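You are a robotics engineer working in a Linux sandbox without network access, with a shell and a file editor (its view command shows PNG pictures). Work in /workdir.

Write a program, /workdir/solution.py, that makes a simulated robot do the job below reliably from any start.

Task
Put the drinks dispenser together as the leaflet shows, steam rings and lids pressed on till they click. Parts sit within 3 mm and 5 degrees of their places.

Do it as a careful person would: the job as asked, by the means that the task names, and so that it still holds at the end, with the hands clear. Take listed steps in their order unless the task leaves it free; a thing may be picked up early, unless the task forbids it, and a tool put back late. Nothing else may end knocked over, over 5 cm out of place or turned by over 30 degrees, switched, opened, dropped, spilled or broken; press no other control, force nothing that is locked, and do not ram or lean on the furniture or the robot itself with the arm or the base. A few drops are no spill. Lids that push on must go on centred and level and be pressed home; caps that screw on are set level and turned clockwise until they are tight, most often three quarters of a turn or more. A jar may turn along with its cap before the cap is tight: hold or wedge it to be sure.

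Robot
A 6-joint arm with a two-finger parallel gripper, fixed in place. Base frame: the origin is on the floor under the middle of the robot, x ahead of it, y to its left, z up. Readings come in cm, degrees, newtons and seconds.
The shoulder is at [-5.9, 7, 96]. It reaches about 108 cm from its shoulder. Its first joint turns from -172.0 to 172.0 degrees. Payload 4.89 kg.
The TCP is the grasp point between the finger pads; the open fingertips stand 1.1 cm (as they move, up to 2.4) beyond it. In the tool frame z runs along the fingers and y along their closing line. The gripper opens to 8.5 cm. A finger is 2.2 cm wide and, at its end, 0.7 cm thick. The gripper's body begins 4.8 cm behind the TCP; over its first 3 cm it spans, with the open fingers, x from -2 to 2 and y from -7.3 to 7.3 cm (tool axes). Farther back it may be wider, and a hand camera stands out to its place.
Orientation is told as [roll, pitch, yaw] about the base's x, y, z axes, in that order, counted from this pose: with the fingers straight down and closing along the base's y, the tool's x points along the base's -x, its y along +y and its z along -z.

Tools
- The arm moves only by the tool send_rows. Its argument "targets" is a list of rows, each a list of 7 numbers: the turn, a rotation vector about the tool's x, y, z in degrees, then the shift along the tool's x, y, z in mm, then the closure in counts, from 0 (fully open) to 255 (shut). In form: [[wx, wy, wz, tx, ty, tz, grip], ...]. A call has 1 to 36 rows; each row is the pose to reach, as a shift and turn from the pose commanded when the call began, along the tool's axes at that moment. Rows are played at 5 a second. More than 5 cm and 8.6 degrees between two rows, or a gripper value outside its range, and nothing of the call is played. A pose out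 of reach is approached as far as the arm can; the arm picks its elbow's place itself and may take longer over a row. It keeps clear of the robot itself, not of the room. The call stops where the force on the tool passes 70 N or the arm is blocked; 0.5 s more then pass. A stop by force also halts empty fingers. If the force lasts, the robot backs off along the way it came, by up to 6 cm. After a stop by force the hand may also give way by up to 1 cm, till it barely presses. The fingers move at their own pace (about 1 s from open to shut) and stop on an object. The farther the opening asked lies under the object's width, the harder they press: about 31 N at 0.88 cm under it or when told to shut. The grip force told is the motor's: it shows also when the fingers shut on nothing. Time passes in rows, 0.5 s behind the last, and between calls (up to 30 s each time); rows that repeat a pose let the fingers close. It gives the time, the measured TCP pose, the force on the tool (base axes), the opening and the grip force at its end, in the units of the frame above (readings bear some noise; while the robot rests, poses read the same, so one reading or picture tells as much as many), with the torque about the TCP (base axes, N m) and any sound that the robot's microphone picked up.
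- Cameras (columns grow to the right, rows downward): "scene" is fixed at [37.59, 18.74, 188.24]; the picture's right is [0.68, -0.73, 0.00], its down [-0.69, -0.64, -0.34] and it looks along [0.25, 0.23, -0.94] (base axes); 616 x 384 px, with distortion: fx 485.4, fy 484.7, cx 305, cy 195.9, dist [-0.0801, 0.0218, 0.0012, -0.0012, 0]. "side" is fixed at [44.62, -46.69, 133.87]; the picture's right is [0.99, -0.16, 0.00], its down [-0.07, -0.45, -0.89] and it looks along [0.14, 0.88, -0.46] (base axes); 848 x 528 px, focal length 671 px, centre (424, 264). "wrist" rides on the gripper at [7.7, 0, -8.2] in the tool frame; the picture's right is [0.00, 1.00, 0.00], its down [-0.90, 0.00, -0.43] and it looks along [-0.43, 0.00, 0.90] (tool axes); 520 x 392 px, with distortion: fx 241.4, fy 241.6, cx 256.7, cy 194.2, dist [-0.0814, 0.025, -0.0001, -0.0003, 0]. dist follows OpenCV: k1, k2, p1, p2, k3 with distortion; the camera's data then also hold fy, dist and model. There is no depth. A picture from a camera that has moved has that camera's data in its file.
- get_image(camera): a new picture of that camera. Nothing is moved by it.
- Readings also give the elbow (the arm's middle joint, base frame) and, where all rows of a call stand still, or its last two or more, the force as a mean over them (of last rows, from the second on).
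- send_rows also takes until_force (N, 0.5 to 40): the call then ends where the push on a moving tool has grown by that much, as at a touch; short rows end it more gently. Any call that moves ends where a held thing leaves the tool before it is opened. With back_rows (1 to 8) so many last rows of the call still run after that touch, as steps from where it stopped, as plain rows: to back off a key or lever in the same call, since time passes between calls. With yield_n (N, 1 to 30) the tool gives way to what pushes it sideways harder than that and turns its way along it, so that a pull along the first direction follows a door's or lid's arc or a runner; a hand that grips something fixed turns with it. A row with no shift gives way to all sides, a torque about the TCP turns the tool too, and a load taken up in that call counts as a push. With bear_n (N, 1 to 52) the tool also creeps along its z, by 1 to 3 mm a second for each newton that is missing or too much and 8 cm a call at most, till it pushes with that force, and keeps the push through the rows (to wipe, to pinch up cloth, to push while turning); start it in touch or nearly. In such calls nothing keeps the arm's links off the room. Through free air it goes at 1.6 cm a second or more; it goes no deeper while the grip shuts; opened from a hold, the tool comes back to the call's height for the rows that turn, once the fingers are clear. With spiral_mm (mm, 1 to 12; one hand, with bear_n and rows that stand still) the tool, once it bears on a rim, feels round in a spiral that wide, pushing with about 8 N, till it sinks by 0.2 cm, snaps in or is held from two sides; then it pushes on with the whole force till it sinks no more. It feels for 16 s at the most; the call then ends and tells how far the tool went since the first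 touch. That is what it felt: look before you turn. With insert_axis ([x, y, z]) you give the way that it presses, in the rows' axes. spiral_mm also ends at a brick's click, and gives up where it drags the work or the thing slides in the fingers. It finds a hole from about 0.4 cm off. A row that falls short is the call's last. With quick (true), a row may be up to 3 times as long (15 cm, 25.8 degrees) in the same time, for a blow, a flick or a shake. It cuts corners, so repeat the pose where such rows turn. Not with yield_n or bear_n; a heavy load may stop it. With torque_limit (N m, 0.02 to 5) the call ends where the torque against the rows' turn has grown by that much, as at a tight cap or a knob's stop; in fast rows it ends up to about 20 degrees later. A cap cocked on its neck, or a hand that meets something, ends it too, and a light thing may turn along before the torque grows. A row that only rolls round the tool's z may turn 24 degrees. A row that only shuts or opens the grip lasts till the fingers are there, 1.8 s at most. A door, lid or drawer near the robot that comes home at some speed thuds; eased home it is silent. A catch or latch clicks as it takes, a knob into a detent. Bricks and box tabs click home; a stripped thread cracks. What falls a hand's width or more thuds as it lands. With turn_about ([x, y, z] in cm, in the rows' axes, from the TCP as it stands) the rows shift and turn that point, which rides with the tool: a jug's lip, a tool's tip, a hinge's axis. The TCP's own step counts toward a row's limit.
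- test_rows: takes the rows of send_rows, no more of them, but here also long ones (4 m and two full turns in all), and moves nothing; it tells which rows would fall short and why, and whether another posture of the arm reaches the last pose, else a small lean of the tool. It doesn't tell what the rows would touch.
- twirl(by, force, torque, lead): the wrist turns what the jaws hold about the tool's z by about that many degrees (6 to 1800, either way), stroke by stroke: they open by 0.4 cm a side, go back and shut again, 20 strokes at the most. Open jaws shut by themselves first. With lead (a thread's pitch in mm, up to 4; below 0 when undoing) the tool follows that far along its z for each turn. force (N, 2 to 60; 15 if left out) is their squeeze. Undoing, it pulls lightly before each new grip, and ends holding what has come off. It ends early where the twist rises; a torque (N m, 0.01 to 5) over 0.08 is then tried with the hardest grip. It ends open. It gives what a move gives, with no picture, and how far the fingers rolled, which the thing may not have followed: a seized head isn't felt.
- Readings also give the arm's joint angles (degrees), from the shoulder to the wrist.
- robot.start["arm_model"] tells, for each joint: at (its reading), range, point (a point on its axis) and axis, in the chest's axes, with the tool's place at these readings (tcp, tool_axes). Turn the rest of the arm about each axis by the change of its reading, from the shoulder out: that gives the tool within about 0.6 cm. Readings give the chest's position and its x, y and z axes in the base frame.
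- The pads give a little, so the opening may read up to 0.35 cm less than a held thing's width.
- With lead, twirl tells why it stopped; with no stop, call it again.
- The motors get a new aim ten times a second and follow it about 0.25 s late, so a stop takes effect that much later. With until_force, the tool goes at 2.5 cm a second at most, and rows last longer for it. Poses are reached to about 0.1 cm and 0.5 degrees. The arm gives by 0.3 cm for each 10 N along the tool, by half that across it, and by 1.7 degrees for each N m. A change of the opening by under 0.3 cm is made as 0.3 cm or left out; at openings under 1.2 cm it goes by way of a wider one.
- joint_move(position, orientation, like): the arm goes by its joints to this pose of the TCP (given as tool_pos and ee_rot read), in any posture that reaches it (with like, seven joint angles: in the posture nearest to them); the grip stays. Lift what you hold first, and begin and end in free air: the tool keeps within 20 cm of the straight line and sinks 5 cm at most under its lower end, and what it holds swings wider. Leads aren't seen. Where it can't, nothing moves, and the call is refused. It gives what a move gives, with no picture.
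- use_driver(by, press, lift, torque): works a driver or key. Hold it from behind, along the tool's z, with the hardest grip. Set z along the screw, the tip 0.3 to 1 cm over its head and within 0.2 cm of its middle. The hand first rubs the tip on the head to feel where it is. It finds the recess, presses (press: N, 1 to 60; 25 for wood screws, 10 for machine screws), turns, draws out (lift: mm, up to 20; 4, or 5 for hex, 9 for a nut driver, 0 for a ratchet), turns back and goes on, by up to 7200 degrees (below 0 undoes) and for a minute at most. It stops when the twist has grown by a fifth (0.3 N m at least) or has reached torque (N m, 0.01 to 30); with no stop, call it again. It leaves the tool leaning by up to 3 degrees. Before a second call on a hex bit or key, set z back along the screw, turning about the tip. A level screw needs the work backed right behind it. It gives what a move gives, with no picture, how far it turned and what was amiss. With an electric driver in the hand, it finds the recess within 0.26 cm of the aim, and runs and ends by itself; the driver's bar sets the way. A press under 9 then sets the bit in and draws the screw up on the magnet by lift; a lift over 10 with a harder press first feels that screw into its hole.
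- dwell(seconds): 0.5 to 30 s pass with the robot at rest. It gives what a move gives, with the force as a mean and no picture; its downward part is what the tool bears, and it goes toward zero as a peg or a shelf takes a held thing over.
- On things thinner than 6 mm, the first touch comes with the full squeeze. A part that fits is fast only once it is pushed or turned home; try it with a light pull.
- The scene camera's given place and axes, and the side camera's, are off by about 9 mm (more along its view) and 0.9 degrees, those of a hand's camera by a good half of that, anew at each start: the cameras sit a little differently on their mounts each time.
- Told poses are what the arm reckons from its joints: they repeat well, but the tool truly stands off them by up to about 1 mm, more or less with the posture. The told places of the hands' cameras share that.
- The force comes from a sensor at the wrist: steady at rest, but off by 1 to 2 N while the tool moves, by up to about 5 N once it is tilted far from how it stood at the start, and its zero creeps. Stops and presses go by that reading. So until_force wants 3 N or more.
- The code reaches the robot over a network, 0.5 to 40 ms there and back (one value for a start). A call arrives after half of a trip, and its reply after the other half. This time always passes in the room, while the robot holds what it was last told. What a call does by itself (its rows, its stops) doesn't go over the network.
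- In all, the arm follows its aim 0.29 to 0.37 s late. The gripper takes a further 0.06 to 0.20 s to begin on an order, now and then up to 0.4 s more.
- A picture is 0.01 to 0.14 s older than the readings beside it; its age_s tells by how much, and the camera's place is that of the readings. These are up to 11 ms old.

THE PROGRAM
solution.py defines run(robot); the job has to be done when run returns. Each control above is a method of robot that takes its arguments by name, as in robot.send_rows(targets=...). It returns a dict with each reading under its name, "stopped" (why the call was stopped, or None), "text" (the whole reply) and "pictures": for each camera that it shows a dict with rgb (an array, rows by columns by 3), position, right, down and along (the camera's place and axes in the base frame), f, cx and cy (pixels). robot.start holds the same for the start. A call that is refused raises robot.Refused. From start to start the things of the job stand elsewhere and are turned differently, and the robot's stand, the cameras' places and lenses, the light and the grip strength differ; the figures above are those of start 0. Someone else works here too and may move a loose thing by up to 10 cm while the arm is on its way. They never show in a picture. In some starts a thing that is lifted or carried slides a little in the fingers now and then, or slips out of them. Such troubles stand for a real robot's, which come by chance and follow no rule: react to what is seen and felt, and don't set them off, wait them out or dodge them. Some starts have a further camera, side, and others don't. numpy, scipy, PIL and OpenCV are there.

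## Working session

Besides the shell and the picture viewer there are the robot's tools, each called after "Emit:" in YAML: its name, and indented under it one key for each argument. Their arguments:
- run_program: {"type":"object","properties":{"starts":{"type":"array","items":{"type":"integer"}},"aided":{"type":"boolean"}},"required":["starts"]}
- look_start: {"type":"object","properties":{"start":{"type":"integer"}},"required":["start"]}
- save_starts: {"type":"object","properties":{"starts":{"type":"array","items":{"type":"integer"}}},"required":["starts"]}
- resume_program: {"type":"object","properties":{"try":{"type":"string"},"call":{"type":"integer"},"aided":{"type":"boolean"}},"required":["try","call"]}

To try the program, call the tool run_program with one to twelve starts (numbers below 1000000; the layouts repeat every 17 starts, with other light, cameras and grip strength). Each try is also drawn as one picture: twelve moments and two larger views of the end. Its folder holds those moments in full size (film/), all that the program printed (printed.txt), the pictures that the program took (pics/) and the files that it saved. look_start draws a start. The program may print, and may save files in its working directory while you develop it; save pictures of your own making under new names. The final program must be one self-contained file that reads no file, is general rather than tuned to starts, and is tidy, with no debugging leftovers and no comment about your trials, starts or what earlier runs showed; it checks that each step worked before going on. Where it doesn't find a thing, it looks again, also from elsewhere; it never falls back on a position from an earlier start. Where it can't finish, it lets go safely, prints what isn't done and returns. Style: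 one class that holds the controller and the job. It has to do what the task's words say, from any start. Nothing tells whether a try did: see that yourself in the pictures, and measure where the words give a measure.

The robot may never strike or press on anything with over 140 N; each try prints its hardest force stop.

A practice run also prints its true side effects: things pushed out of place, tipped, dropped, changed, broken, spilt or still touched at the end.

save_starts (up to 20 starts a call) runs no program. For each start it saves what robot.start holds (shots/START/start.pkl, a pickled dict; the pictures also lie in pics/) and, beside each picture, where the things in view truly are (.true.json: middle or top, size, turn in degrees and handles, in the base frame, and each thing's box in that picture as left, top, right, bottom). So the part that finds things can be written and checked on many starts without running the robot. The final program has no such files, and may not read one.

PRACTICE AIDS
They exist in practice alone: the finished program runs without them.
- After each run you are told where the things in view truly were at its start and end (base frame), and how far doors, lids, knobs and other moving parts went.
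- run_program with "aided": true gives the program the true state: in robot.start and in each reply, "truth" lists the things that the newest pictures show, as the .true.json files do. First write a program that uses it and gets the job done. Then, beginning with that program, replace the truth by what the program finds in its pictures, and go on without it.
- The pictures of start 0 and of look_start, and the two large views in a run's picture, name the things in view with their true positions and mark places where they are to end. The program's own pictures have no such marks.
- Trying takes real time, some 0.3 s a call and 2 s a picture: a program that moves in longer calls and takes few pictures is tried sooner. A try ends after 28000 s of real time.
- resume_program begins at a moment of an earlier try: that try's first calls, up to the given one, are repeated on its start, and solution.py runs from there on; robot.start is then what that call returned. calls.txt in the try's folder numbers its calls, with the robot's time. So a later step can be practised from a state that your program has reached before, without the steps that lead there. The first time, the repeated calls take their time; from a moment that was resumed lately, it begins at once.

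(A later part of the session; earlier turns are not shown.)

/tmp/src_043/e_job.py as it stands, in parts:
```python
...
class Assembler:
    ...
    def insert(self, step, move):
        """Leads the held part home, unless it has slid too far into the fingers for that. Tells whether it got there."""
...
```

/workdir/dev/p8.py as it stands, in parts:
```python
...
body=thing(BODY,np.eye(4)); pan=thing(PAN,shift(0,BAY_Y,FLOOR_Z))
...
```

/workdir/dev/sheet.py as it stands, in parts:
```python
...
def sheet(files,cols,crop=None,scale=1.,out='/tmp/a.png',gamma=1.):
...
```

Emit:
run_program:
  starts: [1012,1013,1014,1015,1016,1017,1018,1019,1020,1021,1022,1023]

```text
start 1012: the program ran to its end; ended at 1149 s after 570 calls; force stops 0; side effects: none; picture: runs/043_start1012/film.png
truly, at the start (base frame, cm): drinks dispenser body middle [58.2, 50.1, 81.9], turned -125.0 degrees; drip pan middle [87.9, 37.7, 75.7], turned -40.0 degrees; drip grid middle [80.4, 30.2, 75.5], turned -40.0 degrees; red nozzle middle [69.9, 43.2, 75.2], turned -51.0 degrees; mixing funnel middle [93.7, 21.2, 75.7], turned 67.0 degrees; orange canister middle [53.1, 75.5, 78.3], turned 135.0 degrees; powder stirrer middle [26.5, 82.9, 77.3], turned 158.0 degrees; red nozzle middle [80.1, 39.0, 76.6], turned -40.0 degrees; mixing funnel middle [76.1, 25.0, 76.7], turned -40.0 degrees; cocoa canister middle [45.3, 78.5, 78.3], turned -45.0 degrees; powder stirrer middle [37.3, 70.6, 77.8], turned -45.0 degrees; red nozzle middle [87.4, 14.8, 75.6], turned 171.0 degrees; mixing funnel middle [83.0, 19.2, 76.7], turned -40.0 degrees; tea canister middle [42.4, 90.9, 78.3], turned -144.0 degrees; powder stirrer middle [44.8, 64.5, 77.8], turned -14.0 degrees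; steam ring middle [64.8, 25.5, 75.7], turned -40.0 degrees
truly, at the end (base frame, cm): drinks dispenser body middle [61.2, 53.1, 81.9], turned -117.0 degrees; drip pan middle [54.8, 56.4, 75.9], turned -117.0 degrees; drip grid middle [56.8, 55.3, 76.5], turned -117.0 degrees; red nozzle middle [60.7, 62.1, 85.1], turned 124.0 degrees; mixing funnel middle [53.6, 48.4, 87.4], turned 90.0 degrees; orange canister middle [65.8, 59.5, 92.3], turned -117.0 degrees; powder stirrer middle [64.7, 51.3, 92.2], turned 152.0 degrees; red nozzle middle [57.3, 55.1, 85.1], turned -37.0 degrees; mixing funnel middle [60.6, 62.1, 87.4], turned 15.0 degrees; cocoa canister middle [62.2, 52.6, 92.3], turned -117.0 degrees; powder stirrer middle [68.3, 58.2, 92.2], turned -27.0 degrees; red nozzle middle [53.6, 48.3, 85.1], turned -153.0 degrees; mixing funnel middle [57.3, 55.1, 87.4], turned -13.0 degrees; tea canister middle [58.7, 45.6, 92.3], turned -117.0 degrees; powder stirrer middle [61.2, 44.4, 92.2], turned -27.0 degrees; steam ring middle [60.6, 62.1, 89.2], turned -19.0 degrees
The dispenser is assembled.

start 1013: the program ran to its end; ended at 909 s after 472 calls; force stops 0; side effects: none; picture: runs/043_start1013/film.png
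truly, at the start (base frame, cm): drinks dispenser body middle [67.0, 49.7, 81.9], turned -47.0 degrees; drip pan middle [92.5, 33.8, 75.7], turned -45.0 degrees; drip grid middle [84.3, 27.0, 75.5], turned -45.0 degrees; red nozzle middle [81.2, 39.5, 76.6], turned -45.0 degrees; mixing funnel middle [73.1, 28.6, 76.7], turned -45.0 degrees; orange canister middle [55.2, 68.6, 78.3], turned -45.0 degrees; powder stirrer middle [34.5, 73.4, 77.8], turned -45.0 degrees; red nozzle middle [96.0, 15.4, 75.6], turned -56.0 degrees; mixing funnel middle [79.5, 22.2, 76.7], turned -45.0 degrees; cocoa canister middle [48.8, 75.0, 78.3], turned -45.0 degrees; powder stirrer middle [40.9, 67.0, 77.8], turned -45.0 degrees; red nozzle middle [72.2, 19.4, 76.6], turned 120.0 degrees; mixing funnel middle [85.8, 15.8, 76.7], turned -45.0 degrees; tea canister middle [45.8, 85.5, 78.3], turned -35.0 degrees; powder stirrer middle [42.9, 55.8, 77.8], turned 121.0 degrees; steam ring middle [82.8, 6.4, 75.4], turned 147.0 degrees
truly, at the end (base frame, cm): drinks dispenser body middle [67.0, 49.7, 81.9], turned -47.0 degrees; drip pan middle [61.8, 44.8, 75.9], turned -47.0 degrees; drip grid middle [63.5, 46.3, 76.5], turned 133.0 degrees; red nozzle middle [58.4, 52.2, 85.1], turned -33.0 degrees; mixing funnel middle [58.4, 52.3, 87.4], turned -6.0 degrees; orange canister middle [62.5, 56.1, 92.3], turned -47.0 degrees; powder stirrer middle [75.3, 46.6, 92.2], turned -46.0 degrees; red nozzle middle [69.2, 41.0, 85.1], turned -32.0 degrees; mixing funnel middle [63.7, 46.6, 87.4], turned -47.0 degrees; cocoa canister middle [67.9, 50.4, 92.3], turned -47.0 degrees; powder stirrer middle [70.0, 52.4, 92.2], turned -47.0 degrees; red nozzle middle [63.7, 46.6, 85.1], turned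 144.0 degrees; mixing funnel middle [69.2, 41.0, 87.4], turned -17.0 degrees; tea canister middle [73.2, 44.7, 92.3], turned -47.0 degrees; powder stirrer middle [64.6, 58.0, 92.2], turned 132.0 degrees; steam ring middle [63.7, 46.6, 89.2], turned -171.0 degrees
The dispenser is assembled.

start 1014: the program ran to its end; ended at 951 s after 495 calls; force stops 0; side effects: none; picture: runs/043_start1014/film.png
truly, at the start (base frame, cm): drinks dispenser body middle [69.5, -27.9, 81.9], turned -136.0 degrees; drip pan middle [52.3, -54.9, 75.7], turned -135.0 degrees; drip grid middle [45.6, -46.6, 75.5], turned -135.0 degrees; red nozzle middle [58.0, -43.6, 76.6], turned -135.0 degrees; mixing funnel middle [47.2, -35.5, 76.7], turned -135.0 degrees; orange canister middle [86.6, -16.0, 78.3], turned -136.0 degrees; powder stirrer middle [94.9, 7.5, 77.8], turned 112.0 degrees; red nozzle middle [54.3, -47.2, 76.6], turned -135.0 degrees; mixing funnel middle [40.8, -41.8, 76.7], turned -135.0 degrees; cocoa canister middle [93.1, -9.8, 78.3], turned -136.0 degrees; powder stirrer middle [85.4, -1.7, 77.8], turned -136.0 degrees; red nozzle middle [36.8, -46.7, 76.6], turned -76.0 degrees; mixing funnel middle [37.7, -62.4, 75.7], turned 80.0 degrees; tea canister middle [99.6, -3.6, 78.3], turned -136.0 degrees; powder stirrer middle [60.4, -13.9, 76.8], turned 167.0 degrees; steam ring middle [42.4, -30.6, 75.7], turned -135.0 degrees
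truly, at the end (base frame, cm): drinks dispenser body middle [73.3, -34.8, 81.9], turned -137.0 degrees; drip pan middle [68.4, -29.6, 75.9], turned -137.0 degrees; drip grid middle [70.0, -31.2, 76.5], turned -137.0 degrees; mixing funnel middle [76.1, -26.3, 87.4], turned -111.0 degrees; orange canister middle [79.7, -30.3, 92.3], turned -137.0 degrees; powder stirrer middle [70.3, -43.0, 92.2], turned 135.0 degrees; red nozzle middle [70.2, -31.4, 85.1], turned -121.0 degrees; mixing funnel middle [70.2, -31.4, 87.4], turned -111.0 degrees; cocoa canister middle [74.0, -35.6, 92.3], turned -137.0 degrees; powder stirrer middle [76.0, -37.7, 92.2], turned -139.0 degrees; red nozzle middle [64.5, -36.7, 85.1], turned -47.0 degrees; mixing funnel middle [64.4, -36.7, 87.4], turned 133.0 degrees; tea canister middle [68.4, -40.9, 92.3], turned -137.0 degrees; powder stirrer middle [81.6, -32.3, 92.2], turned 132.0 degrees; steam ring middle [76.1, -26.3, 89.2], turned -109.0 degrees; orange canister lid middle [81.6, -32.3, 96.3], turned -138.0 degrees
The dispenser is assembled.

start 1015: the program ran to its end; ended at 933 s after 485 calls; force stops 0; side effects: none; picture: runs/043_start1015/film.png
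truly, at the start (base frame, cm): drinks dispenser body middle [56.0, 46.2, 81.9], turned -46.0 degrees; drip pan middle [80.5, 28.8, 75.7], turned -44.0 degrees; drip grid middle [72.5, 21.8, 75.5], turned -44.0 degrees; red nozzle middle [69.1, 34.2, 76.6], turned -44.0 degrees; mixing funnel middle [61.3, 23.1, 76.7], turned -44.0 degrees; orange canister middle [44.5, 65.6, 78.3], turned -44.0 degrees; powder stirrer middle [17.6, 77.4, 76.8], turned 130.0 degrees; red nozzle middle [74.3, 11.8, 76.6], turned 8.0 degrees; mixing funnel middle [89.8, 15.8, 75.7], turned 9.0 degrees; cocoa canister middle [38.1, 72.0, 78.3], turned -44.0 degrees; powder stirrer middle [30.2, 64.0, 77.8], turned -44.0 degrees; red nozzle middle [88.0, 12.5, 75.2], turned 19.0 degrees; mixing funnel middle [74.8, 0.8, 75.7], turned 137.0 degrees; tea canister middle [31.6, 78.3, 78.3], turned -44.0 degrees; powder stirrer middle [36.6, 57.7, 77.8], turned -44.0 degrees; steam ring middle [56.6, 18.2, 75.7], turned -44.0 degrees
truly, at the end (base frame, cm): drinks dispenser body middle [56.0, 46.2, 81.9], turned -46.0 degrees; drip pan middle [50.9, 41.2, 75.9], turned -46.0 degrees; drip grid middle [52.5, 42.7, 76.5], turned -46.0 degrees; red nozzle middle [47.3, 48.6, 85.1], turned -18.0 degrees; mixing funnel middle [47.3, 48.6, 87.4], turned -20.0 degrees; orange canister middle [51.4, 52.5, 92.3], turned -46.0 degrees; powder stirrer middle [64.2, 43.3, 92.2], turned 44.0 degrees; red nozzle middle [52.7, 43.0, 85.1], turned 31.0 degrees; mixing funnel middle [52.7, 42.9, 87.4], turned 65.0 degrees; cocoa canister middle [56.7, 46.9, 92.3], turned -46.0 degrees; powder stirrer middle [58.7, 48.9, 92.2], turned -46.0 degrees; red nozzle middle [58.2, 37.4, 85.1], turned 89.0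 degrees; mixing funnel middle [58.3, 37.4, 87.4], turned -174.0 degrees; tea canister middle [62.2, 41.3, 92.3], turned -46.0 degrees; powder stirrer middle [53.4, 54.5, 92.2], turned -46.0 degrees; steam ring middle [47.3, 48.6, 89.2], turned -11.0 degrees
The dispenser is assembled.

start 1016: the program ran to its end; ended at 1021 s after 516 calls; force stops 0; side effects: none; picture: runs/043_start1016/film.png
truly, at the start (base frame, cm): drinks dispenser body middle [66.1, 49.5, 81.9], turned -50.0 degrees; drip pan middle [92.5, 33.8, 75.7], turned -45.0 degrees; drip grid middle [84.3, 27.0, 75.5], turned -45.0 degrees; red nozzle middle [83.1, 43.1, 76.6], turned 54.0 degrees; mixing funnel middle [73.1, 28.6, 76.7], turned -45.0 degrees; orange canister middle [55.2, 68.6, 78.3], turned -45.0 degrees; powder stirrer middle [29.2, 80.0, 76.8], turned 150.0 degrees; red nozzle middle [90.8, 9.8, 75.6], turned 155.0 degrees; mixing funnel middle [79.5, 22.2, 76.7], turned -45.0 degrees; cocoa canister middle [48.8, 75.0, 78.3], turned -45.0 degrees; powder stirrer middle [40.9, 67.0, 77.8], turned -45.0 degrees; red nozzle middle [87.0, 6.3, 75.6], turned 156.0 degrees; mixing funnel middle [103.2, 23.5, 75.7], turned -125.0 degrees; tea canister middle [42.4, 81.3, 78.3], turned -45.0 degrees; powder stirrer middle [44.6, 61.0, 77.8], turned 72.0 degrees; steam ring middle [68.3, 23.8, 75.7], turned -45.0 degrees
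truly, at the end (base frame, cm): drinks dispenser body middle [66.1, 49.5, 81.9], turned -50.0 degrees; drip pan middle [60.5, 44.9, 75.9], turned -49.0 degrees; drip grid middle [62.3, 46.4, 76.5], turned 131.0 degrees; red nozzle middle [57.7, 52.6, 85.1], turned 85.0 degrees; mixing funnel middle [57.6, 52.5, 87.4], turned -25.0 degrees; orange canister middle [61.9, 56.1, 92.3], turned -50.0 degrees; powder stirrer middle [74.0, 46.1, 92.2], turned 131.0 degrees; red nozzle middle [62.7, 46.6, 85.1], turned 177.0 degrees; mixing funnel middle [62.7, 46.6, 87.4], turned -26.0 degrees; cocoa canister middle [66.9, 50.1, 92.3], turned -49.0 degrees; powder stirrer middle [69.0, 52.0, 92.2], turned -49.0 degrees; red nozzle middle [67.6, 40.5, 85.1], turned 128.0 degrees; mixing funnel middle [67.7, 40.6, 87.4], turned -116.0 degrees; tea canister middle [71.9, 44.3, 92.3], turned -50.0 degrees; powder stirrer middle [64.0, 57.9, 92.2], turned 40.0 degrees; steam ring middle [57.6, 52.5, 89.2], turned -23.0 degrees
The dispenser is assembled.

start 1017: the program ran to its end; ended at 967 s after 498 calls; force stops 0; side effects: none; picture: runs/043_start1017/film.png
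truly, at the start (base frame, cm): drinks dispenser body middle [57.6, 50.3, 81.9], turned -51.0 degrees; drip pan middle [81.9, 30.3, 75.7], turned -45.0 degrees; drip grid middle [73.7, 23.5, 75.5], turned -45.0 degrees; red nozzle middle [69.4, 38.7, 76.6], turned -120.0 degrees; mixing funnel middle [62.5, 25.0, 76.7], turned -45.0 degrees; orange canister middle [44.5, 65.1, 78.3], turned -45.0 degrees; powder stirrer middle [24.0, 80.0, 76.8], turned 141.0 degrees; red nozzle middle [89.8, 16.8, 75.6], turned -122.0 degrees; mixing funnel middle [68.9, 18.7, 76.7], turned -45.0 degrees; cocoa canister middle [38.2, 71.4, 78.3], turned -45.0 degrees; powder stirrer middle [28.2, 62.4, 77.8], turned -137.0 degrees; red nozzle middle [74.9, 11.1, 76.6], turned 48.0 degrees; mixing funnel middle [81.6, 8.6, 75.7], turned -107.0 degrees; tea canister middle [31.8, 77.8, 78.3], turned -45.0 degrees; powder stirrer middle [40.8, 36.8, 76.8], turned 64.0 degrees; steam ring middle [57.7, 20.2, 75.7], turned -45.0 degrees
truly, at the end (base frame, cm): drinks dispenser body middle [57.6, 50.3, 81.9], turned -51.0 degrees; drip pan middle [52.0, 45.8, 75.9], turned -51.0 degrees; drip grid middle [53.8, 47.2, 76.5], turned -51.0 degrees; red nozzle middle [49.2, 53.5, 85.1], turned -101.0 degrees; mixing funnel middle [49.1, 53.5, 87.4], turned -11.0 degrees; orange canister middle [53.6, 57.0, 92.3], turned -51.0 degrees; powder stirrer middle [65.5, 46.8, 92.2], turned 130.0 degrees; red nozzle middle [59.1, 41.5, 85.1], turned -97.0 degrees; mixing funnel middle [54.1, 47.7, 87.4], turned -12.0 degrees; cocoa canister middle [58.5, 50.9, 92.3], turned -51.0 degrees; powder stirrer middle [60.7, 52.7, 92.2], turned -141.0 degrees; red nozzle middle [54.1, 47.6, 85.1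], turned 78.0 degrees; mixing funnel middle [59.0, 41.5, 87.4], turned -76.0 degrees; tea canister middle [63.4, 45.0, 92.3], turned -51.0 degrees; powder stirrer middle [55.8, 58.8, 92.2], turned 38.0 degrees; steam ring middle [49.1, 53.5, 89.2], turned -11.0 degrees
The dispenser is assembled.

start 1018: the program ran to its end; ended at 1179 s after 590 calls; force stops 0; side effects: none; picture: runs/043_start1018/film.png
truly, at the start (base frame, cm): drinks dispenser body middle [69.6, 61.1, 81.9], turned 153.0 degrees; drip pan middle [92.5, 40.9, 75.7], turned -45.0 degrees; drip grid middle [84.3, 34.1, 75.5], turned -45.0 degrees; red nozzle middle [81.2, 46.5, 76.6], turned -45.0 degrees; mixing funnel middle [73.1, 35.6, 76.7], turned -45.0 degrees; orange canister middle [55.2, 75.7, 78.3], turned -45.0 degrees; powder stirrer middle [30.5, 87.3, 76.8], turned -12.0 degrees; red nozzle middle [84.9, 42.8, 76.6], turned -45.0 degrees; mixing funnel middle [79.5, 29.3, 76.7], turned -45.0 degrees; cocoa canister middle [48.8, 82.0, 78.3], turned -45.0 degrees; powder stirrer middle [40.9, 74.1, 77.8], turned -45.0 degrees; red nozzle middle [100.5, 28.1, 75.6], turned 141.0 degrees; mixing funnel middle [94.7, 21.8, 75.7], turned 87.0 degrees; tea canister middle [42.4, 88.4, 78.3], turned -45.0 degrees; powder stirrer middle [36.8, 59.3, 77.8], turned -121.0 degrees; steam ring middle [68.3, 30.8, 75.7], turned -45.0 degrees
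truly, at the end (base frame, cm): drinks dispenser body middle [63.1, 55.5, 81.9], turned -117.0 degrees; drip pan middle [56.7, 58.7, 75.9], turned -117.0 degrees; drip grid middle [58.7, 57.6, 76.5], turned -117.0 degrees; red nozzle middle [62.7, 64.5, 85.1], turned -27.0 degrees; mixing funnel middle [62.7, 64.5, 87.4], turned 57.0 degrees; orange canister middle [67.6, 61.9, 92.3], turned -117.0 degrees; powder stirrer middle [63.2, 46.8, 92.2], turned -26.0 degrees; red nozzle middle [59.2, 57.6, 85.1], turned -26.0 degrees; mixing funnel middle [59.3, 57.6, 87.4], turned 12.0 degrees; cocoa canister middle [64.1, 55.0, 92.3], turned -117.0 degrees; powder stirrer middle [70.1, 60.7, 92.2], turned -27.0 degrees; red nozzle middle [55.6, 50.5, 85.1], turned 165.0 degrees; mixing funnel middle [55.6, 50.4, 87.4], turned 100.0 degrees; tea canister middle [60.7, 48.1, 92.3], turned -117.0 degrees; powder stirrer middle [66.6, 53.8, 92.2], turned -117.0 degrees; steam ring middle [62.7, 64.5, 89.2], turned -23.0 degrees
The dispenser is assembled.

start 1019: the program ran to its end; ended at 1241 s after 644 calls; force stops 0; side effects: none; picture: runs/043_start1019/film.png
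truly, at the start (base frame, cm): drinks dispenser body middle [65.6, 43.0, 81.9], turned -45.0 degrees; drip pan middle [92.5, 26.7, 75.7], turned -45.0 degrees; drip grid middle [84.3, 19.9, 75.5], turned -45.0 degrees; red nozzle middle [81.3, 39.1, 75.2], turned -140.0 degrees; mixing funnel middle [73.1, 21.5, 76.7], turned -45.0 degrees; orange canister middle [55.2, 61.5, 78.3], turned -45.0 degrees; powder stirrer middle [32.7, 67.0, 77.8], turned -148.0 degrees; red nozzle middle [96.0, 8.6, 75.6], turned 66.0 degrees; mixing funnel middle [79.5, 15.1, 76.7], turned -45.0 degrees; cocoa canister middle [48.8, 67.9, 78.3], turned -45.0 degrees; powder stirrer middle [40.9, 60.0, 77.8], turned -45.0 degrees; red nozzle middle [103.4, 16.8, 75.6], turned 46.0 degrees; mixing funnel middle [85.8, 8.8, 76.7], turned -45.0 degrees; tea canister middle [42.4, 74.2, 78.3], turned -45.0 degrees; powder stirrer middle [44.6, 47.0, 77.8], turned -111.0 degrees; steam ring middle [68.3, 16.7, 75.7], turned -45.0 degrees
truly, at the end (base frame, cm): drinks dispenser body middle [65.6, 43.0, 81.9], turned -45.0 degrees; drip pan middle [60.6, 37.9, 75.9], turned -45.0 degrees; drip grid middle [62.2, 39.5, 76.5], turned 135.0 degrees; mixing funnel middle [57.1, 45.2, 87.4], turned -21.0 degrees; orange canister middle [60.9, 49.3, 92.3], turned -45.0 degrees; powder stirrer middle [73.9, 40.2, 92.2], turned 134.0 degrees; red nozzle middle [62.4, 39.7, 85.1], turned 95.0 degrees; mixing funnel middle [62.3, 39.7, 87.4], turned -27.0 degrees; cocoa canister middle [66.3, 43.8, 92.3], turned -45.0 degrees; powder stirrer middle [68.3, 45.7, 92.2], turned -45.0 degrees; red nozzle middle [67.9, 34.2, 85.1], turned 66.0 degrees; mixing funnel middle [67.9, 34.1, 87.4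], turned -17.0 degrees; tea canister middle [71.9, 38.3, 92.3], turned -45.0 degrees; powder stirrer middle [62.9, 51.2, 92.2], turned -135.0 degrees; steam ring middle [57.1, 45.2, 89.2], turned -14.0 degrees; orange canister lid middle [62.9, 51.3, 96.3], turned -45.0 degrees
The dispenser is assembled.

start 1020: the program ran to its end; ended at 1008 s after 535 calls; force stops 0; side effects: none; picture: runs/043_start1020/film.png
truly, at the start (base frame, cm): drinks dispenser body middle [66.8, 50.3, 81.9], turned -38.0 degrees; drip pan middle [92.5, 33.8, 75.7], turned -45.0 degrees; drip grid middle [84.3, 27.0, 75.5], turned -45.0 degrees; red nozzle middle [81.2, 39.5, 76.6], turned -45.0 degrees; mixing funnel middle [73.1, 28.6, 76.7], turned -45.0 degrees; orange canister middle [55.2, 68.6, 78.3], turned -45.0 degrees; powder stirrer middle [31.9, 80.8, 76.8], turned -39.0 degrees; red nozzle middle [84.9, 35.8, 76.6], turned -45.0 degrees; mixing funnel middle [79.5, 22.2, 76.7], turned -45.0 degrees; cocoa canister middle [48.8, 75.0, 78.3], turned -45.0 degrees; powder stirrer middle [40.9, 67.0, 77.8], turned -45.0 degrees; red nozzle middle [86.9, 7.4, 75.6], turned 99.0 degrees; mixing funnel middle [90.6, 11.6, 76.3], turned -129.0 degrees; tea canister middle [42.4, 81.3, 78.3], turned -45.0 degrees; powder stirrer middle [48.9, 48.3, 76.0], turned -132.0 degrees; steam ring middle [68.3, 23.8, 75.7], turned -45.0 degrees
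truly, at the end (base frame, cm): drinks dispenser body middle [66.8, 50.3, 81.9], turned -38.0 degrees; drip pan middle [62.3, 44.7, 75.9], turned -38.0 degrees; drip grid middle [63.7, 46.5, 76.5], turned -38.0 degrees; red nozzle middle [57.8, 51.6, 85.1], turned -32.0 degrees; mixing funnel middle [57.8, 51.6, 87.4], turned -26.0 degrees; orange canister middle [61.3, 55.9, 92.3], turned -38.0 degrees; powder stirrer middle [75.3, 48.6, 92.2], turned -126.0 degrees; red nozzle middle [63.9, 46.8, 85.1], turned -34.0 degrees; mixing funnel middle [63.9, 46.7, 87.4], turned -29.0 degrees; cocoa canister middle [67.5, 51.3, 92.3], turned -38.0 degrees; powder stirrer middle [69.2, 53.5, 92.2], turned -37.0 degrees; red nozzle middle [70.1, 42.0, 85.1], turned 126.0 degrees; mixing funnel middle [70.1, 42.0, 87.4], turned -89.0 degrees; tea canister middle [73.6, 46.3, 92.3], turned -38.0 degrees; powder stirrer middle [63.0, 58.1, 92.2], turned -38.0 degrees; steam ring middle [57.8, 51.6, 89.2], turned -24.0 degrees
The dispenser is assembled.

start 1021: the program ran to its end; ended at 1084 s after 543 calls; force stops 0; side effects: none; picture: runs/043_start1021/film.png
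truly, at the start (base frame, cm): drinks dispenser body middle [60.2, 57.6, 81.9], turned -43.0 degrees; drip pan middle [85.4, 40.9, 75.7], turned -45.0 degrees; drip grid middle [77.2, 34.1, 75.5], turned -45.0 degrees; red nozzle middle [74.1, 46.5, 76.6], turned -45.0 degrees; mixing funnel middle [66.0, 35.6, 76.7], turned -45.0 degrees; orange canister middle [48.1, 75.7, 78.3], turned -45.0 degrees; powder stirrer middle [28.9, 79.6, 77.8], turned 57.0 degrees; red nozzle middle [94.1, 25.3, 75.2], turned 54.0 degrees; mixing funnel middle [72.4, 29.3, 76.7], turned -45.0 degrees; cocoa canister middle [41.7, 82.0, 78.3], turned -45.0 degrees; powder stirrer middle [33.8, 74.1, 77.8], turned -45.0 degrees; red nozzle middle [95.7, 31.5, 75.6], turned 90.0 degrees; mixing funnel middle [84.3, 17.8, 75.7], turned -18.0 degrees; tea canister middle [35.4, 88.4, 78.3], turned -45.0 degrees; powder stirrer middle [42.9, 66.2, 77.8], turned -111.0 degrees; steam ring middle [61.2, 30.8, 75.7], turned -45.0 degrees
truly, at the end (base frame, cm): drinks dispenser body middle [60.4, 57.3, 81.9], turned -43.0 degrees; drip pan middle [55.5, 51.9, 75.9], turned -43.0 degrees; drip grid middle [57.1, 53.5, 76.5], turned 137.0 degrees; red nozzle middle [51.5, 59.4, 85.1], turned -21.0 degrees; mixing funnel middle [51.6, 59.3, 87.4], turned -59.0 degrees; orange canister middle [55.4, 63.5, 92.3], turned -43.0 degrees; powder stirrer middle [68.8, 54.8, 92.2], turned 51.0 degrees; red nozzle middle [63.0, 48.8, 85.1], turned 46.0 degrees; mixing funnel middle [57.4, 54.1, 87.4], turned -28.0 degrees; cocoa canister middle [61.2, 58.1, 92.3], turned -43.0 degrees; powder stirrer middle [63.1, 60.2, 92.2], turned -42.0 degrees; red nozzle middle [57.4, 54.0, 85.1], turned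 115.0 degrees; mixing funnel middle [62.9, 48.9, 87.4], turned 46.0 degrees; tea canister middle [66.9, 52.8, 92.3], turned -43.0 degrees; powder stirrer middle [57.2, 65.5, 92.2], turned -135.0 degrees; steam ring middle [51.6, 59.3, 89.2], turned -18.0 degrees
The dispenser is assembled.

start 1022: the program ran to its end; ended at 990 s after 514 calls; force stops 0; side effects: none; picture: runs/043_start1022/film.png
truly, at the start (base frame, cm): drinks dispenser body middle [67.4, 56.0, 81.9], turned 54.0 degrees; drip pan middle [89.0, 37.3, 75.7], turned -45.0 degrees; drip grid middle [80.8, 30.5, 75.5], turned -45.0 degrees; red nozzle middle [76.5, 45.5, 76.6], turned -62.0 degrees; mixing funnel middle [69.6, 32.1, 76.7], turned -45.0 degrees; orange canister middle [51.2, 72.7, 78.3], turned -46.0 degrees; powder stirrer middle [28.5, 79.7, 77.8], turned 109.0 degrees; red nozzle middle [68.2, 22.6, 76.6], turned 141.0 degrees; mixing funnel middle [75.9, 25.7, 76.7], turned -45.0 degrees; cocoa canister middle [45.0, 79.1, 78.3], turned -46.0 degrees; powder stirrer middle [36.9, 71.4, 77.8], turned -46.0 degrees; red nozzle middle [90.9, 19.4, 75.6], turned -22.0 degrees; mixing funnel middle [96.7, 22.8, 75.7], turned -28.0 degrees; tea canister middle [38.7, 85.6, 78.3], turned -46.0 degrees; powder stirrer middle [40.0, 61.8, 77.8], turned 155.0 degrees; steam ring middle [64.8, 27.3, 75.7], turned -45.0 degrees
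truly, at the end (base frame, cm): drinks dispenser body middle [67.4, 56.0, 81.9], turned 54.0 degrees; drip pan middle [73.2, 51.8, 75.9], turned 54.0 degrees; drip grid middle [71.5, 53.2, 76.5], turned 54.0 degrees; red nozzle middle [66.6, 47.1, 85.1], turned -51.0 degrees; mixing funnel middle [66.5, 47.1, 87.4], turned 8.0 degrees; orange canister middle [62.0, 50.4, 92.3], turned 54.0 degrees; powder stirrer middle [68.8, 64.7, 92.2], turned 54.0 degrees; red nozzle middle [71.1, 53.4, 85.1], turned 159.0 degrees; mixing funnel middle [71.0, 53.3, 87.4], turned -20.0 degrees; cocoa canister middle [66.6, 56.6, 92.3], turned 54.0 degrees; powder stirrer middle [64.3, 58.2, 92.2], turned -45.0 degrees; red nozzle middle [75.7, 59.7, 85.1], turned 9.0 degrees; mixing funnel middle [75.7, 59.6, 87.4], turned -47.0 degrees; tea canister middle [71.1, 63.0, 92.3], turned 54.0 degrees; powder stirrer middle [59.7, 52.1, 92.2], turned 145.0 degrees; steam ring middle [66.5, 47.1, 89.2], turned -24.0 degrees
The dispenser is assembled.

start 1023: the program ran to its end; ended at 1067 s after 531 calls; force stops 0; side effects: none; picture: runs/043_start1023/film.png
truly, at the start (base frame, cm): drinks dispenser body middle [56.3, 42.5, 81.9], turned -131.0 degrees; drip pan middle [81.9, 30.3, 75.7], turned -45.0 degrees; drip grid middle [73.7, 23.5, 75.5], turned -45.0 degrees; red nozzle middle [70.7, 38.6, 76.6], turned -36.0 degrees; mixing funnel middle [62.5, 25.0, 76.7], turned -45.0 degrees; orange canister middle [50.4, 65.5, 78.3], turned 80.0 degrees; powder stirrer middle [27.1, 78.1, 77.8], turned -141.0 degrees; red nozzle middle [74.2, 32.2, 76.6], turned -45.0 degrees; mixing funnel middle [89.4, 16.6, 76.2], turned 121.0 degrees; cocoa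 canister middle [37.9, 70.2, 78.3], turned -48.0 degrees; powder stirrer middle [29.5, 62.7, 77.8], turned -48.0 degrees; red nozzle middle [84.0, 22.5, 76.6], turned -45.0 degrees; mixing funnel middle [80.9, 6.8, 75.7], turned -83.0 degrees; tea canister middle [38.6, 85.4, 77.3], turned -135.0 degrees; powder stirrer middle [41.0, 56.2, 77.8], turned 121.0 degrees; steam ring middle [57.7, 20.2, 75.7], turned -45.0 degrees
truly, at the end (base frame, cm): drinks dispenser body middle [56.4, 45.6, 81.9], turned -115.0 degrees; drip pan middle [50.0, 48.6, 75.9], turned -115.0 degrees; drip grid middle [52.1, 47.7, 76.5], turned 65.0 degrees; red nozzle middle [55.6, 54.5, 85.1], turned -15.0 degrees; mixing funnel middle [55.5, 54.5, 87.4], turned 22.0 degrees; orange canister middle [60.7, 52.3, 92.3], turned -115.0 degrees; powder stirrer middle [60.0, 43.9, 92.2], turned 154.0 degrees; red nozzle middle [52.4, 47.4, 85.1], turned -20.0 degrees; mixing funnel middle [52.5, 47.4, 87.4], turned 151.0 degrees; cocoa canister middle [57.5, 45.0, 92.3], turned -115.0 degrees; powder stirrer middle [63.3, 51.0, 92.2], turned -114.0 degrees; red nozzle middle [49.0, 40.4, 85.1], turned -27.0 degrees; mixing funnel middle [49.0, 40.4, 87.4], turned -46.0 degrees; tea canister middle [54.2, 38.1, 92.3], turned -115.0 degrees; powder stirrer middle [56.7, 36.9, 92.2], turned 66.0 degrees; steam ring middle [55.5, 54.5, 89.2], turned -17.0 degrees
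The dispenser is assembled.
```

```bash
cd /workdir; ls runs/043_start1012 runs/043_start1012/film; cat runs/043_start10*/printed.txt; cmp solution.py runs/043_start1023/solution.py && echo same file; python -c "
import cv2; print(cv2.imread('runs/043_start1012/film.png').shape)"; grep -n "def leaflet_steps" -A32 solution.py; grep -n "^LANES\|^PITCH\|SEAT_Y *=\|SEAT_Y," solution.py | head
```

```text
runs/043_start1012:
calls.txt
film
film.png
pics
printed.txt
solution.py

runs/043_start1012/film:
00_0s.png
01_36s.png
02_98s.png
03_145s.png
04_208s.png
05_292s.png
06_370s.png
07_514s.png
08_705s.png
09_868s.png
10_1020s.png
11_1149s.png
The dispenser is assembled.
The dispenser is assembled.
The dispenser is assembled.
The dispenser is assembled.
The dispenser is assembled.
The dispenser is assembled.
The dispenser is assembled.
The dispenser is assembled.
The dispenser is assembled.
The dispenser is assembled.
The dispenser is assembled.
The dispenser is assembled.
same file
(1000, 1280, 3)
908:def leaflet_steps(flavours):
909-    """The steps in order. A way and a home are poses of the part in the body's frame."""
910-    bay = shift(0, BAY_Y, FLOOR_Z)
911-    return ([Step(PAN, "grey", bay @ frame(place=[(0, -7, 2.2), (0, -1, 1.4), (0, -1, 0.05), (0, 0, 0.05)]), bay, False),
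912-             Step(GRID, "grey", bay @ frame(place=[(0, -9.5, 2.6), (0, -3, 2.3), (0, -3, 1.4)]), bay @ shift(0, 0, 0.9), False)]
913-            + lane_steps(NOZZLE, ["red"] * 3, HOLE_Y, SHELF_Z - 2.2, 2.2, drop=0.6)
914-            + lane_steps(FUNNEL, ["white"] * 3, HOLE_Y, SHELF_Z, 1.0)
915-            + lane_steps(RING, ["blue"] * 3, HOLE_Y, SHELF_Z + 2.8, 0.6, press=True)
916-            + lane_steps(CANISTER, flavours, SEAT_Y, TOP_Z, 0.8)
917-            + lane_steps(STIRRER, ["white"] * 3, SEAT_Y, TOP_Z + 0.3, 6.3, drop=0.5)
918-            + lane_steps(LID, flavours, SEAT_Y, TOP_Z + 6, 0.6, press=True))
919-
920-
921-Step = namedtuple("Step", "shape colour way home press")
922-STAGES = {PAN.name: shift(0, SEAT_Y, RAIL_Z) @ turn(Z, (0, 180)),
923-          GRID.name: frame(place=[(7.5 * s, -6, SHELF_Z) for s in SIDES])}
924-BASES = {GRID.name: PAN, FUNNEL.name: NOZZLE, RING.name: FUNNEL, STIRRER.name: CANISTER, LID.name: CANISTER}
925-
926-
927-# ---------------------------------------------------------------- grips
928-
929-PICK_PLAY, RELEASE_PLAY = 1.1, 0.7
930-BACK_OFF = 6.0
931-ROOMY = 2.5
932-WORKABLE = 5.5
933-ANY_TILT, SOME_TILT = range(-135, 136, 15), (0, 10, -10, 20, -20, 32, -32, 45, -45)
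934-
935-
936-def give_grips(shape, spins, *kinds):
937-    """Notes the shape's grips: tool poses in its frame, by kind and by the spins that leave the shape the same.
938-
939-    A kind is a width, frames whose y is the closing line, heights of the pads' lowest corner in those frames,
940-    tilts about the closing line, and a cost.
299:PITCH = 7.8
300:HOLE_Y, SEAT_Y, BAY_Y = -4.5, 3.9, -5.03
302:LANES = (-PITCH, 0.0, PITCH)
674:    patches = np.array([(x, SEAT_Y, TOP_Z) for x in LANES])
916:            + lane_steps(CANISTER, flavours, SEAT_Y, TOP_Z, 0.8)
917:            + lane_steps(STIRRER, ["white"] * 3, SEAT_Y, TOP_Z + 0.3, 6.3, drop=0.5)
918:            + lane_steps(LID, flavours, SEAT_Y, TOP_Z + 6, 0.6, press=True))
922:STAGES = {PAN.name: shift(0, SEAT_Y, RAIL_Z) @ turn(Z, (0, 180)),
1472:        patches = moved(room.body.pose, np.array([lattice((-1, -1, 0), (1, 1, 0), 1) + (x, SEAT_Y, TOP_Z) for x in LANES]))
```

View /workdir/runs/043_start1018/film.png

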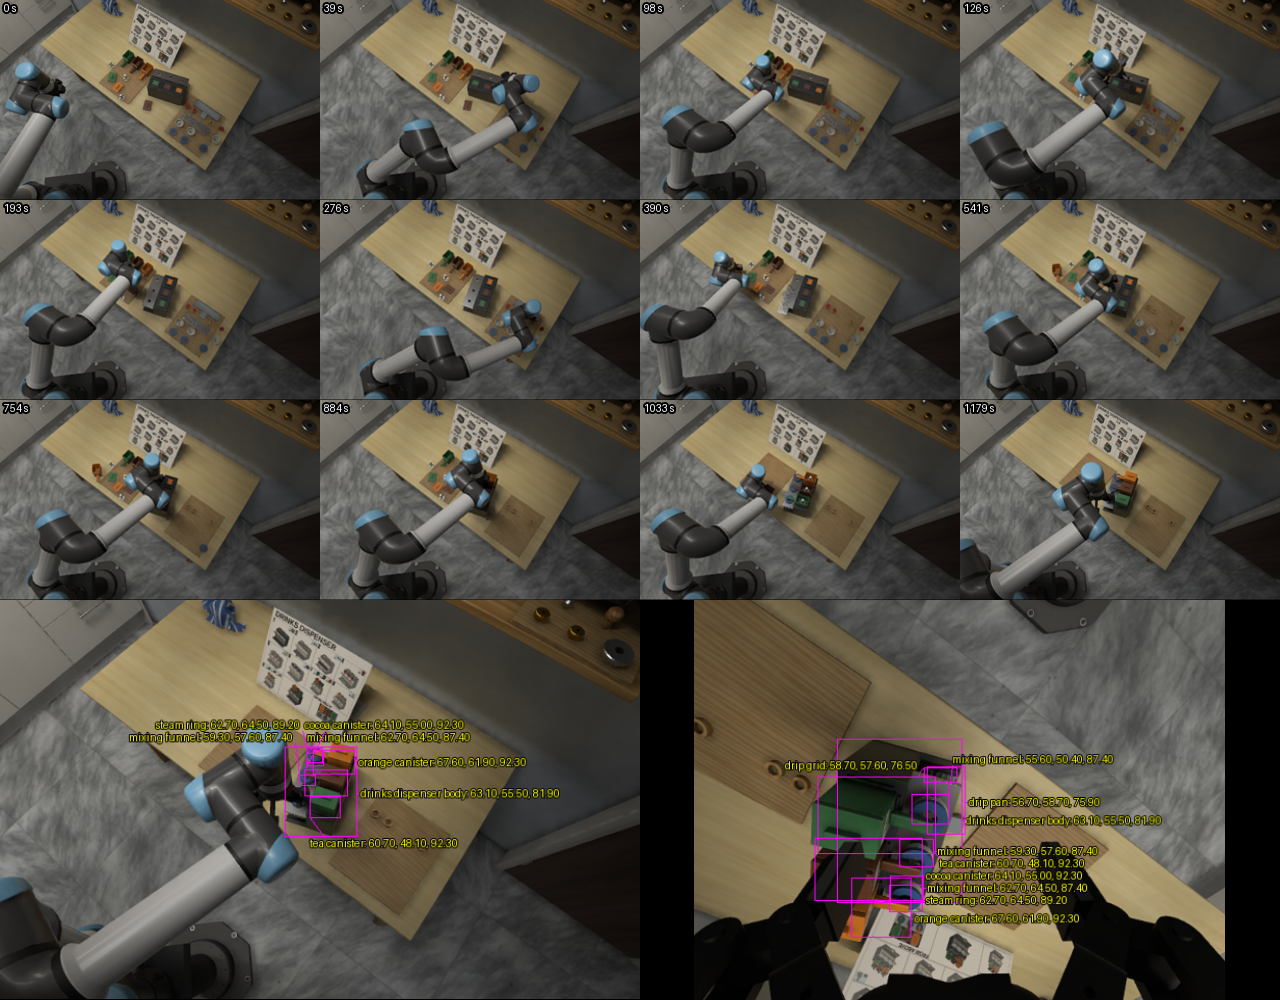

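```bash
cd /workdir/dev; cat > m43.py <<'EOF'
import numpy as np
# true end positions as reported by run_program: body(x,y,turn), pan, grid, nozzles, funnels, canisters, stirrers, ring, lid
D={
1012:((61.2,53.1,-117),(54.8,56.4),(56.8,55.3),[(60.7,62.1),(57.3,55.1),(53.6,48.3)],[(53.6,48.4),(60.6,62.1),(57.3,55.1)],[(65.8,59.5),(62.2,52.6),(58.7,45.6)],[(64.7,51.3),(68.3,58.2),(61.2,44.4)],[(60.6,62.1)]),
1013:((67.0,49.7,-47),(61.8,44.8),(63.5,46.3),[(58.4,52.2),(69.2,41.0),(63.7,46.6)],[(58.4,52.3),(63.7,46.6),(69.2,41.0)],[(62.5,56.1),(67.9,50.4),(73.2,44.7)],[(75.3,46.6),(70.0,52.4),(64.6,58.0)],[(63.7,46.6)]),
1014:((73.3,-34.8,-137),(68.4,-29.6),(70.0,-31.2),[(70.2,-31.4),(64.5,-36.7)],[(76.1,-26.3),(70.2,-31.4),(64.4,-36.7)],[(79.7,-30.3),(74.0,-35.6),(68.4,-40.9)],[(70.3,-43.0),(76.0,-37.7),(81.6,-32.3)],[(76.1,-26.3)]),
1015:((56.0,46.2,-46),(50.9,41.2),(52.5,42.7),[(47.3,48.6),(52.7,43.0),(58.2,37.4)],[(47.3,48.6),(52.7,42.9),(58.3,37.4)],[(51.4,52.5),(56.7,46.9),(62.2,41.3)],[(64.2,43.3),(58.7,48.9),(53.4,54.5)],[(47.3,48.6)]),
1016:((66.1,49.5,-50),(60.5,44.9),(62.3,46.4),[(57.7,52.6),(62.7,46.6),(67.6,40.5)],[(57.6,52.5),(62.7,46.6),(67.7,40.6)],[(61.9,56.1),(66.9,50.1),(71.9,44.3)],[(74.0,46.1),(69.0,52.0),(64.0,57.9)],[(57.6,52.5)]),
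1017:((57.6,50.3,-51),(52.0,45.8),(53.8,47.2),[(49.2,53.5),(59.1,41.5),(54.1,47.6)],[(49.1,53.5),(54.1,47.7),(59.0,41.5)],[(53.6,57.0),(58.5,50.9),(63.4,45.0)],[(65.5,46.8),(60.7,52.7),(55.8,58.8)],[(49.1,53.5)]),
1018:((63.1,55.5,-117),(56.7,58.7),(58.7,57.6),[(62.7,64.5),(59.2,57.6),(55.6,50.5)],[(62.7,64.5),(59.3,57.6),(55.6,50.4)],[(67.6,61.9),(64.1,55.0),(60.7,48.1)],[(63.2,46.8),(70.1,60.7),(66.6,53.8)],[(62.7,64.5)]),
1019:((65.6,43.0,-45),(60.6,37.9),(62.2,39.5),[(62.4,39.7),(67.9,34.2)],[(57.1,45.2),(62.3,39.7),(67.9,34.1)],[(60.9,49.3),(66.3,43.8),(71.9,38.3)],[(73.9,40.2),(68.3,45.7),(62.9,51.2)],[(57.1,45.2)]),
1020:((66.8,50.3,-38),(62.3,44.7),(63.7,46.5),[(57.8,51.6),(63.9,46.8),(70.1,42.0)],[(57.8,51.6),(63.9,46.7),(70.1,42.0)],[(61.3,55.9),(67.5,51.3),(73.6,46.3)],[(75.3,48.6),(69.2,53.5),(63.0,58.1)],[(57.8,51.6)]),
1021:((60.4,57.3,-43),(55.5,51.9),(57.1,53.5),[(51.5,59.4),(63.0,48.8),(57.4,54.0)],[(51.6,59.3),(57.4,54.1),(62.9,48.9)],[(55.4,63.5),(61.2,58.1),(66.9,52.8)],[(68.8,54.8),(63.1,60.2),(57.2,65.5)],[(51.6,59.3)]),
1022:((67.4,56.0,54),(73.2,51.8),(71.5,53.2),[(66.6,47.1),(71.1,53.4),(75.7,59.7)],[(66.5,47.1),(71.0,53.3),(75.7,59.6)],[(62.0,50.4),(66.6,56.6),(71.1,63.0)],[(68.8,64.7),(64.3,58.2),(59.7,52.1)],[(66.5,47.1)]),
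1023:((56.4,45.6,-115),(50.0,48.6),(52.1,47.7),[(55.6,54.5),(52.4,47.4),(49.0,40.4)],[(55.5,54.5),(52.5,47.4),(49.0,40.4)],[(60.7,52.3),(57.5,45.0),(54.2,38.1)],[(60.0,43.9),(63.3,51.0),(56.7,36.9)],[(55.5,54.5)])}
names='pan grid nozzle funnel canister stirrer ring'.split(); ys=(-7.2,-5.03,-4.5,-4.5,1.1,3.9,-4.5)
for k,(b,*P) in D.items():
    a=np.radians(b[2]); R=np.array([[np.cos(a),-np.sin(a)],[np.sin(a),np.cos(a)]]); out=[]
    for n,p,y in zip(names,P,ys):
        q=(np.reshape(p,(-1,2))-b[:2])@R; q[:,0]-=7.8*np.round(q[:,0]/7.8); out.append(f'{n} {10*np.hypot(q[:,0],q[:,1]-y).max():.1f}')
    print(k,'mm off:',', '.join(out))
EOF
python m43.py; python - <<'EOF'
import glob,sys
sys.path.insert(0,'.')
from sheet import *
import cv2
S=[]
for k in range(1012,1024):
    f=sorted(glob.glob(f'/workdir/runs/043_start{k}/pics/*wrist.png'),key=lambda p:int(p.split('/')[-1].split('_')[0]))
    for g in (f[-4],f[-2]):
        i=cv2.imread(g)[:300,60:460].copy(); cv2.putText(i,str(k),(3,18),0,.6,(0,255,255),2); S.append(i)
sheet(S,6,scale=.83,gamma=.7)
EOF
```

```text
1012 mm off: pan 0.3, grid 1.2, nozzle 1.2, funnel 2.1, canister 0.9, stirrer 1.2, ring 1.3
1013 mm off: pan 0.7, grid 1.8, nozzle 1.9, funnel 1.9, canister 1.1, stirrer 1.5, ring 0.3
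1014 mm off: pan 0.7, grid 1.5, nozzle 1.3, funnel 2.0, canister 0.6, stirrer 0.7, ring 2.0
1015 mm off: pan 0.8, grid 1.2, nozzle 1.0, funnel 1.9, canister 1.1, stirrer 1.1, ring 1.0
1016 mm off: pan 0.9, grid 1.4, nozzle 1.5, funnel 0.9, canister 1.2, stirrer 1.2, ring 0.9
1017 mm off: pan 0.3, grid 1.3, nozzle 1.3, funnel 2.3, canister 1.0, stirrer 1.1, ring 1.0
1018 mm off: pan 0.7, grid 2.0, nozzle 1.2, funnel 2.2, canister 1.7, stirrer 1.7, ring 0.7
1019 mm off: pan 0.9, grid 1.7, nozzle 1.2, funnel 2.4, canister 0.8, stirrer 0.9, ring 2.4
1020 mm off: pan 1.0, grid 1.6, nozzle 1.4, funnel 1.4, canister 1.4, stirrer 1.3, ring 0.9
1021 mm off: pan 1.3, grid 1.8, nozzle 1.5, funnel 2.5, canister 0.9, stirrer 1.6, ring 0.4
1022 mm off: pan 0.4, grid 1.6, nozzle 1.5, funnel 1.0, canister 1.0, stirrer 1.2, ring 0.7
1023 mm off: pan 1.3, grid 2.6, nozzle 1.3, funnel 2.1, canister 1.7, stirrer 0.8, ring 1.4
```

View /tmp/a.png

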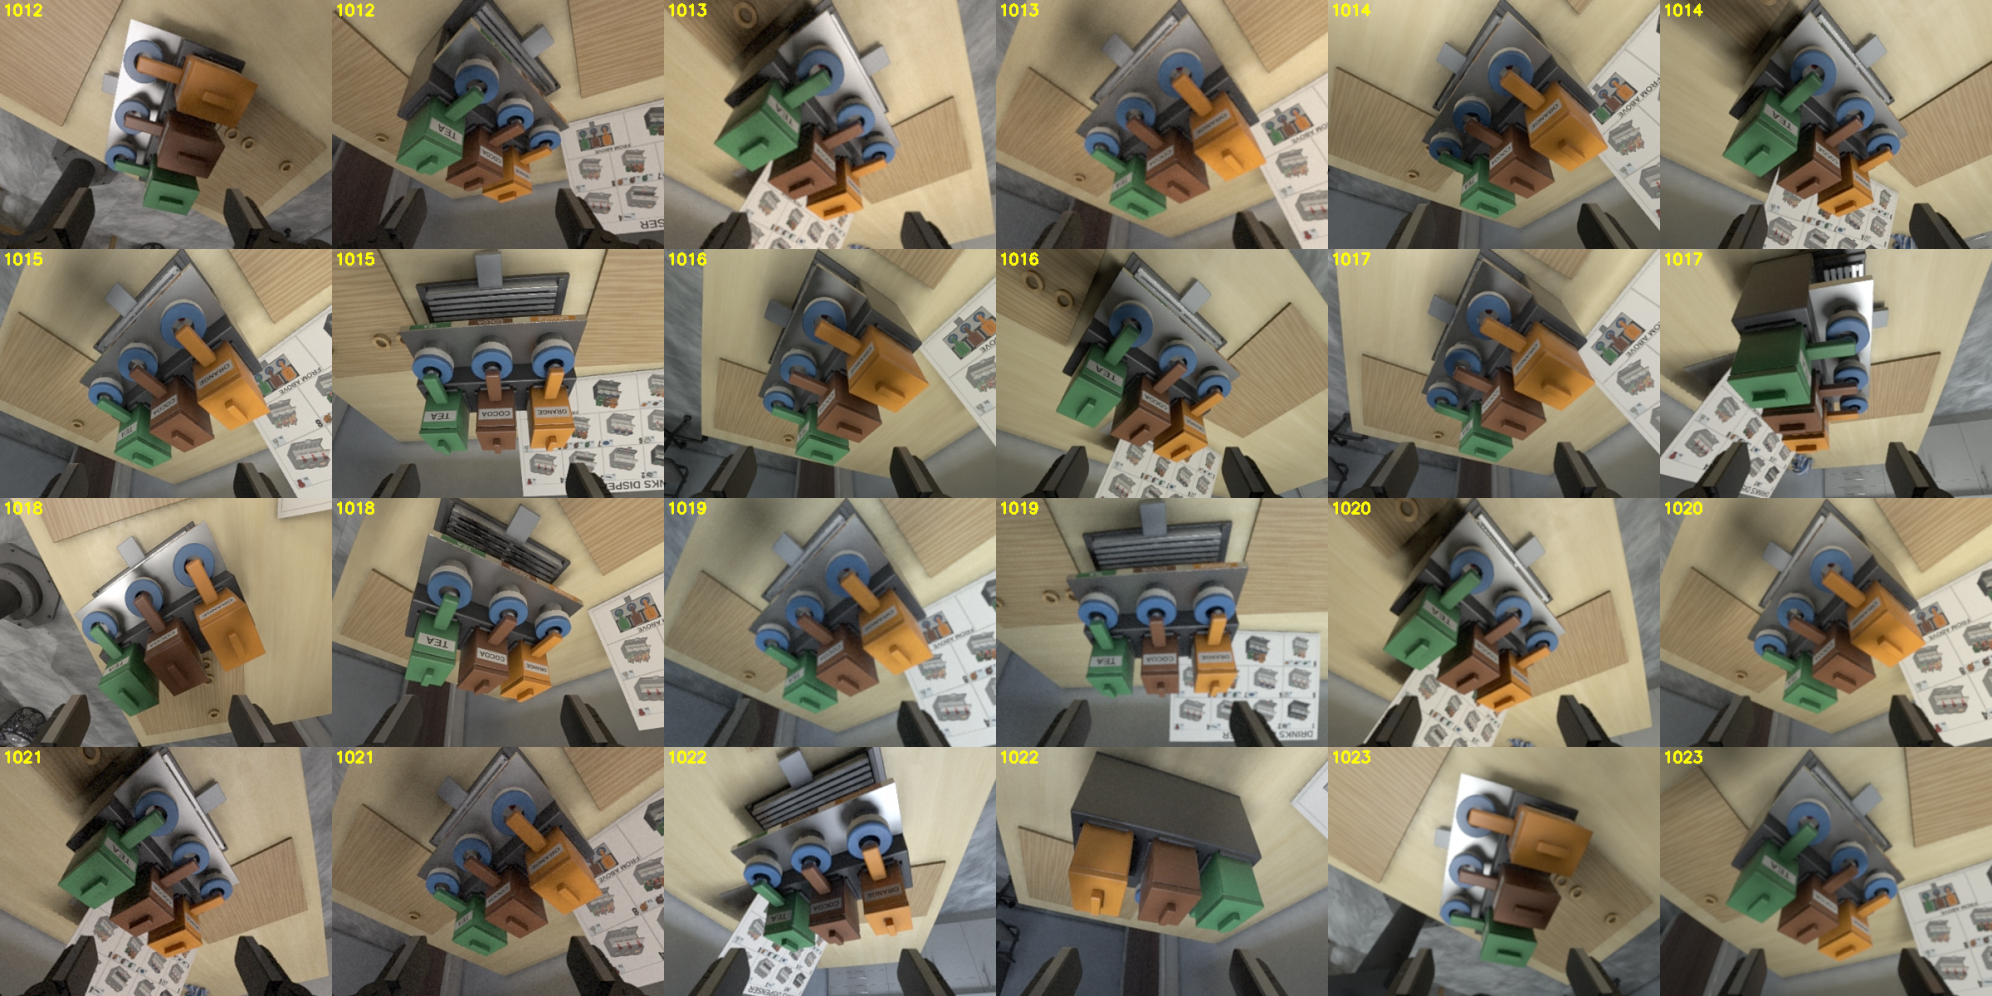

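```bash
cd /workdir; grep -n "^class \|^def run" solution.py; grep -n "#" solution.py | grep -v -- "-----"; grep -n -i "trial\|debug\|earlier run\|start [0-9]\|truth\|open(\|/workdir\|sleep" solution.py; python - <<'EOF'
import ast,re
s=open('solution.py').read(); t=ast.parse(s)
names=[n.name for n in ast.walk(t) if isinstance(n,ast.FunctionDef)]+[x.id for n in t.body if isinstance(n,ast.Assign) for g in n.targets for x in ast.walk(g) if isinstance(x,ast.Name)]
print('unused:',[n for n in set(names) if len(re.findall(r'\b'+n+r'\b',s))<2])
EOF
cmp solution.py runs/043_start1012/solution.py && echo "identical to the tried file"
```

```text
1286:class Assembler:
2042:def run(robot):
999:# The parted fingertips' leading corners on the grid's front slat.
unused: ['__init__', 'run']
identical to the tried file
```

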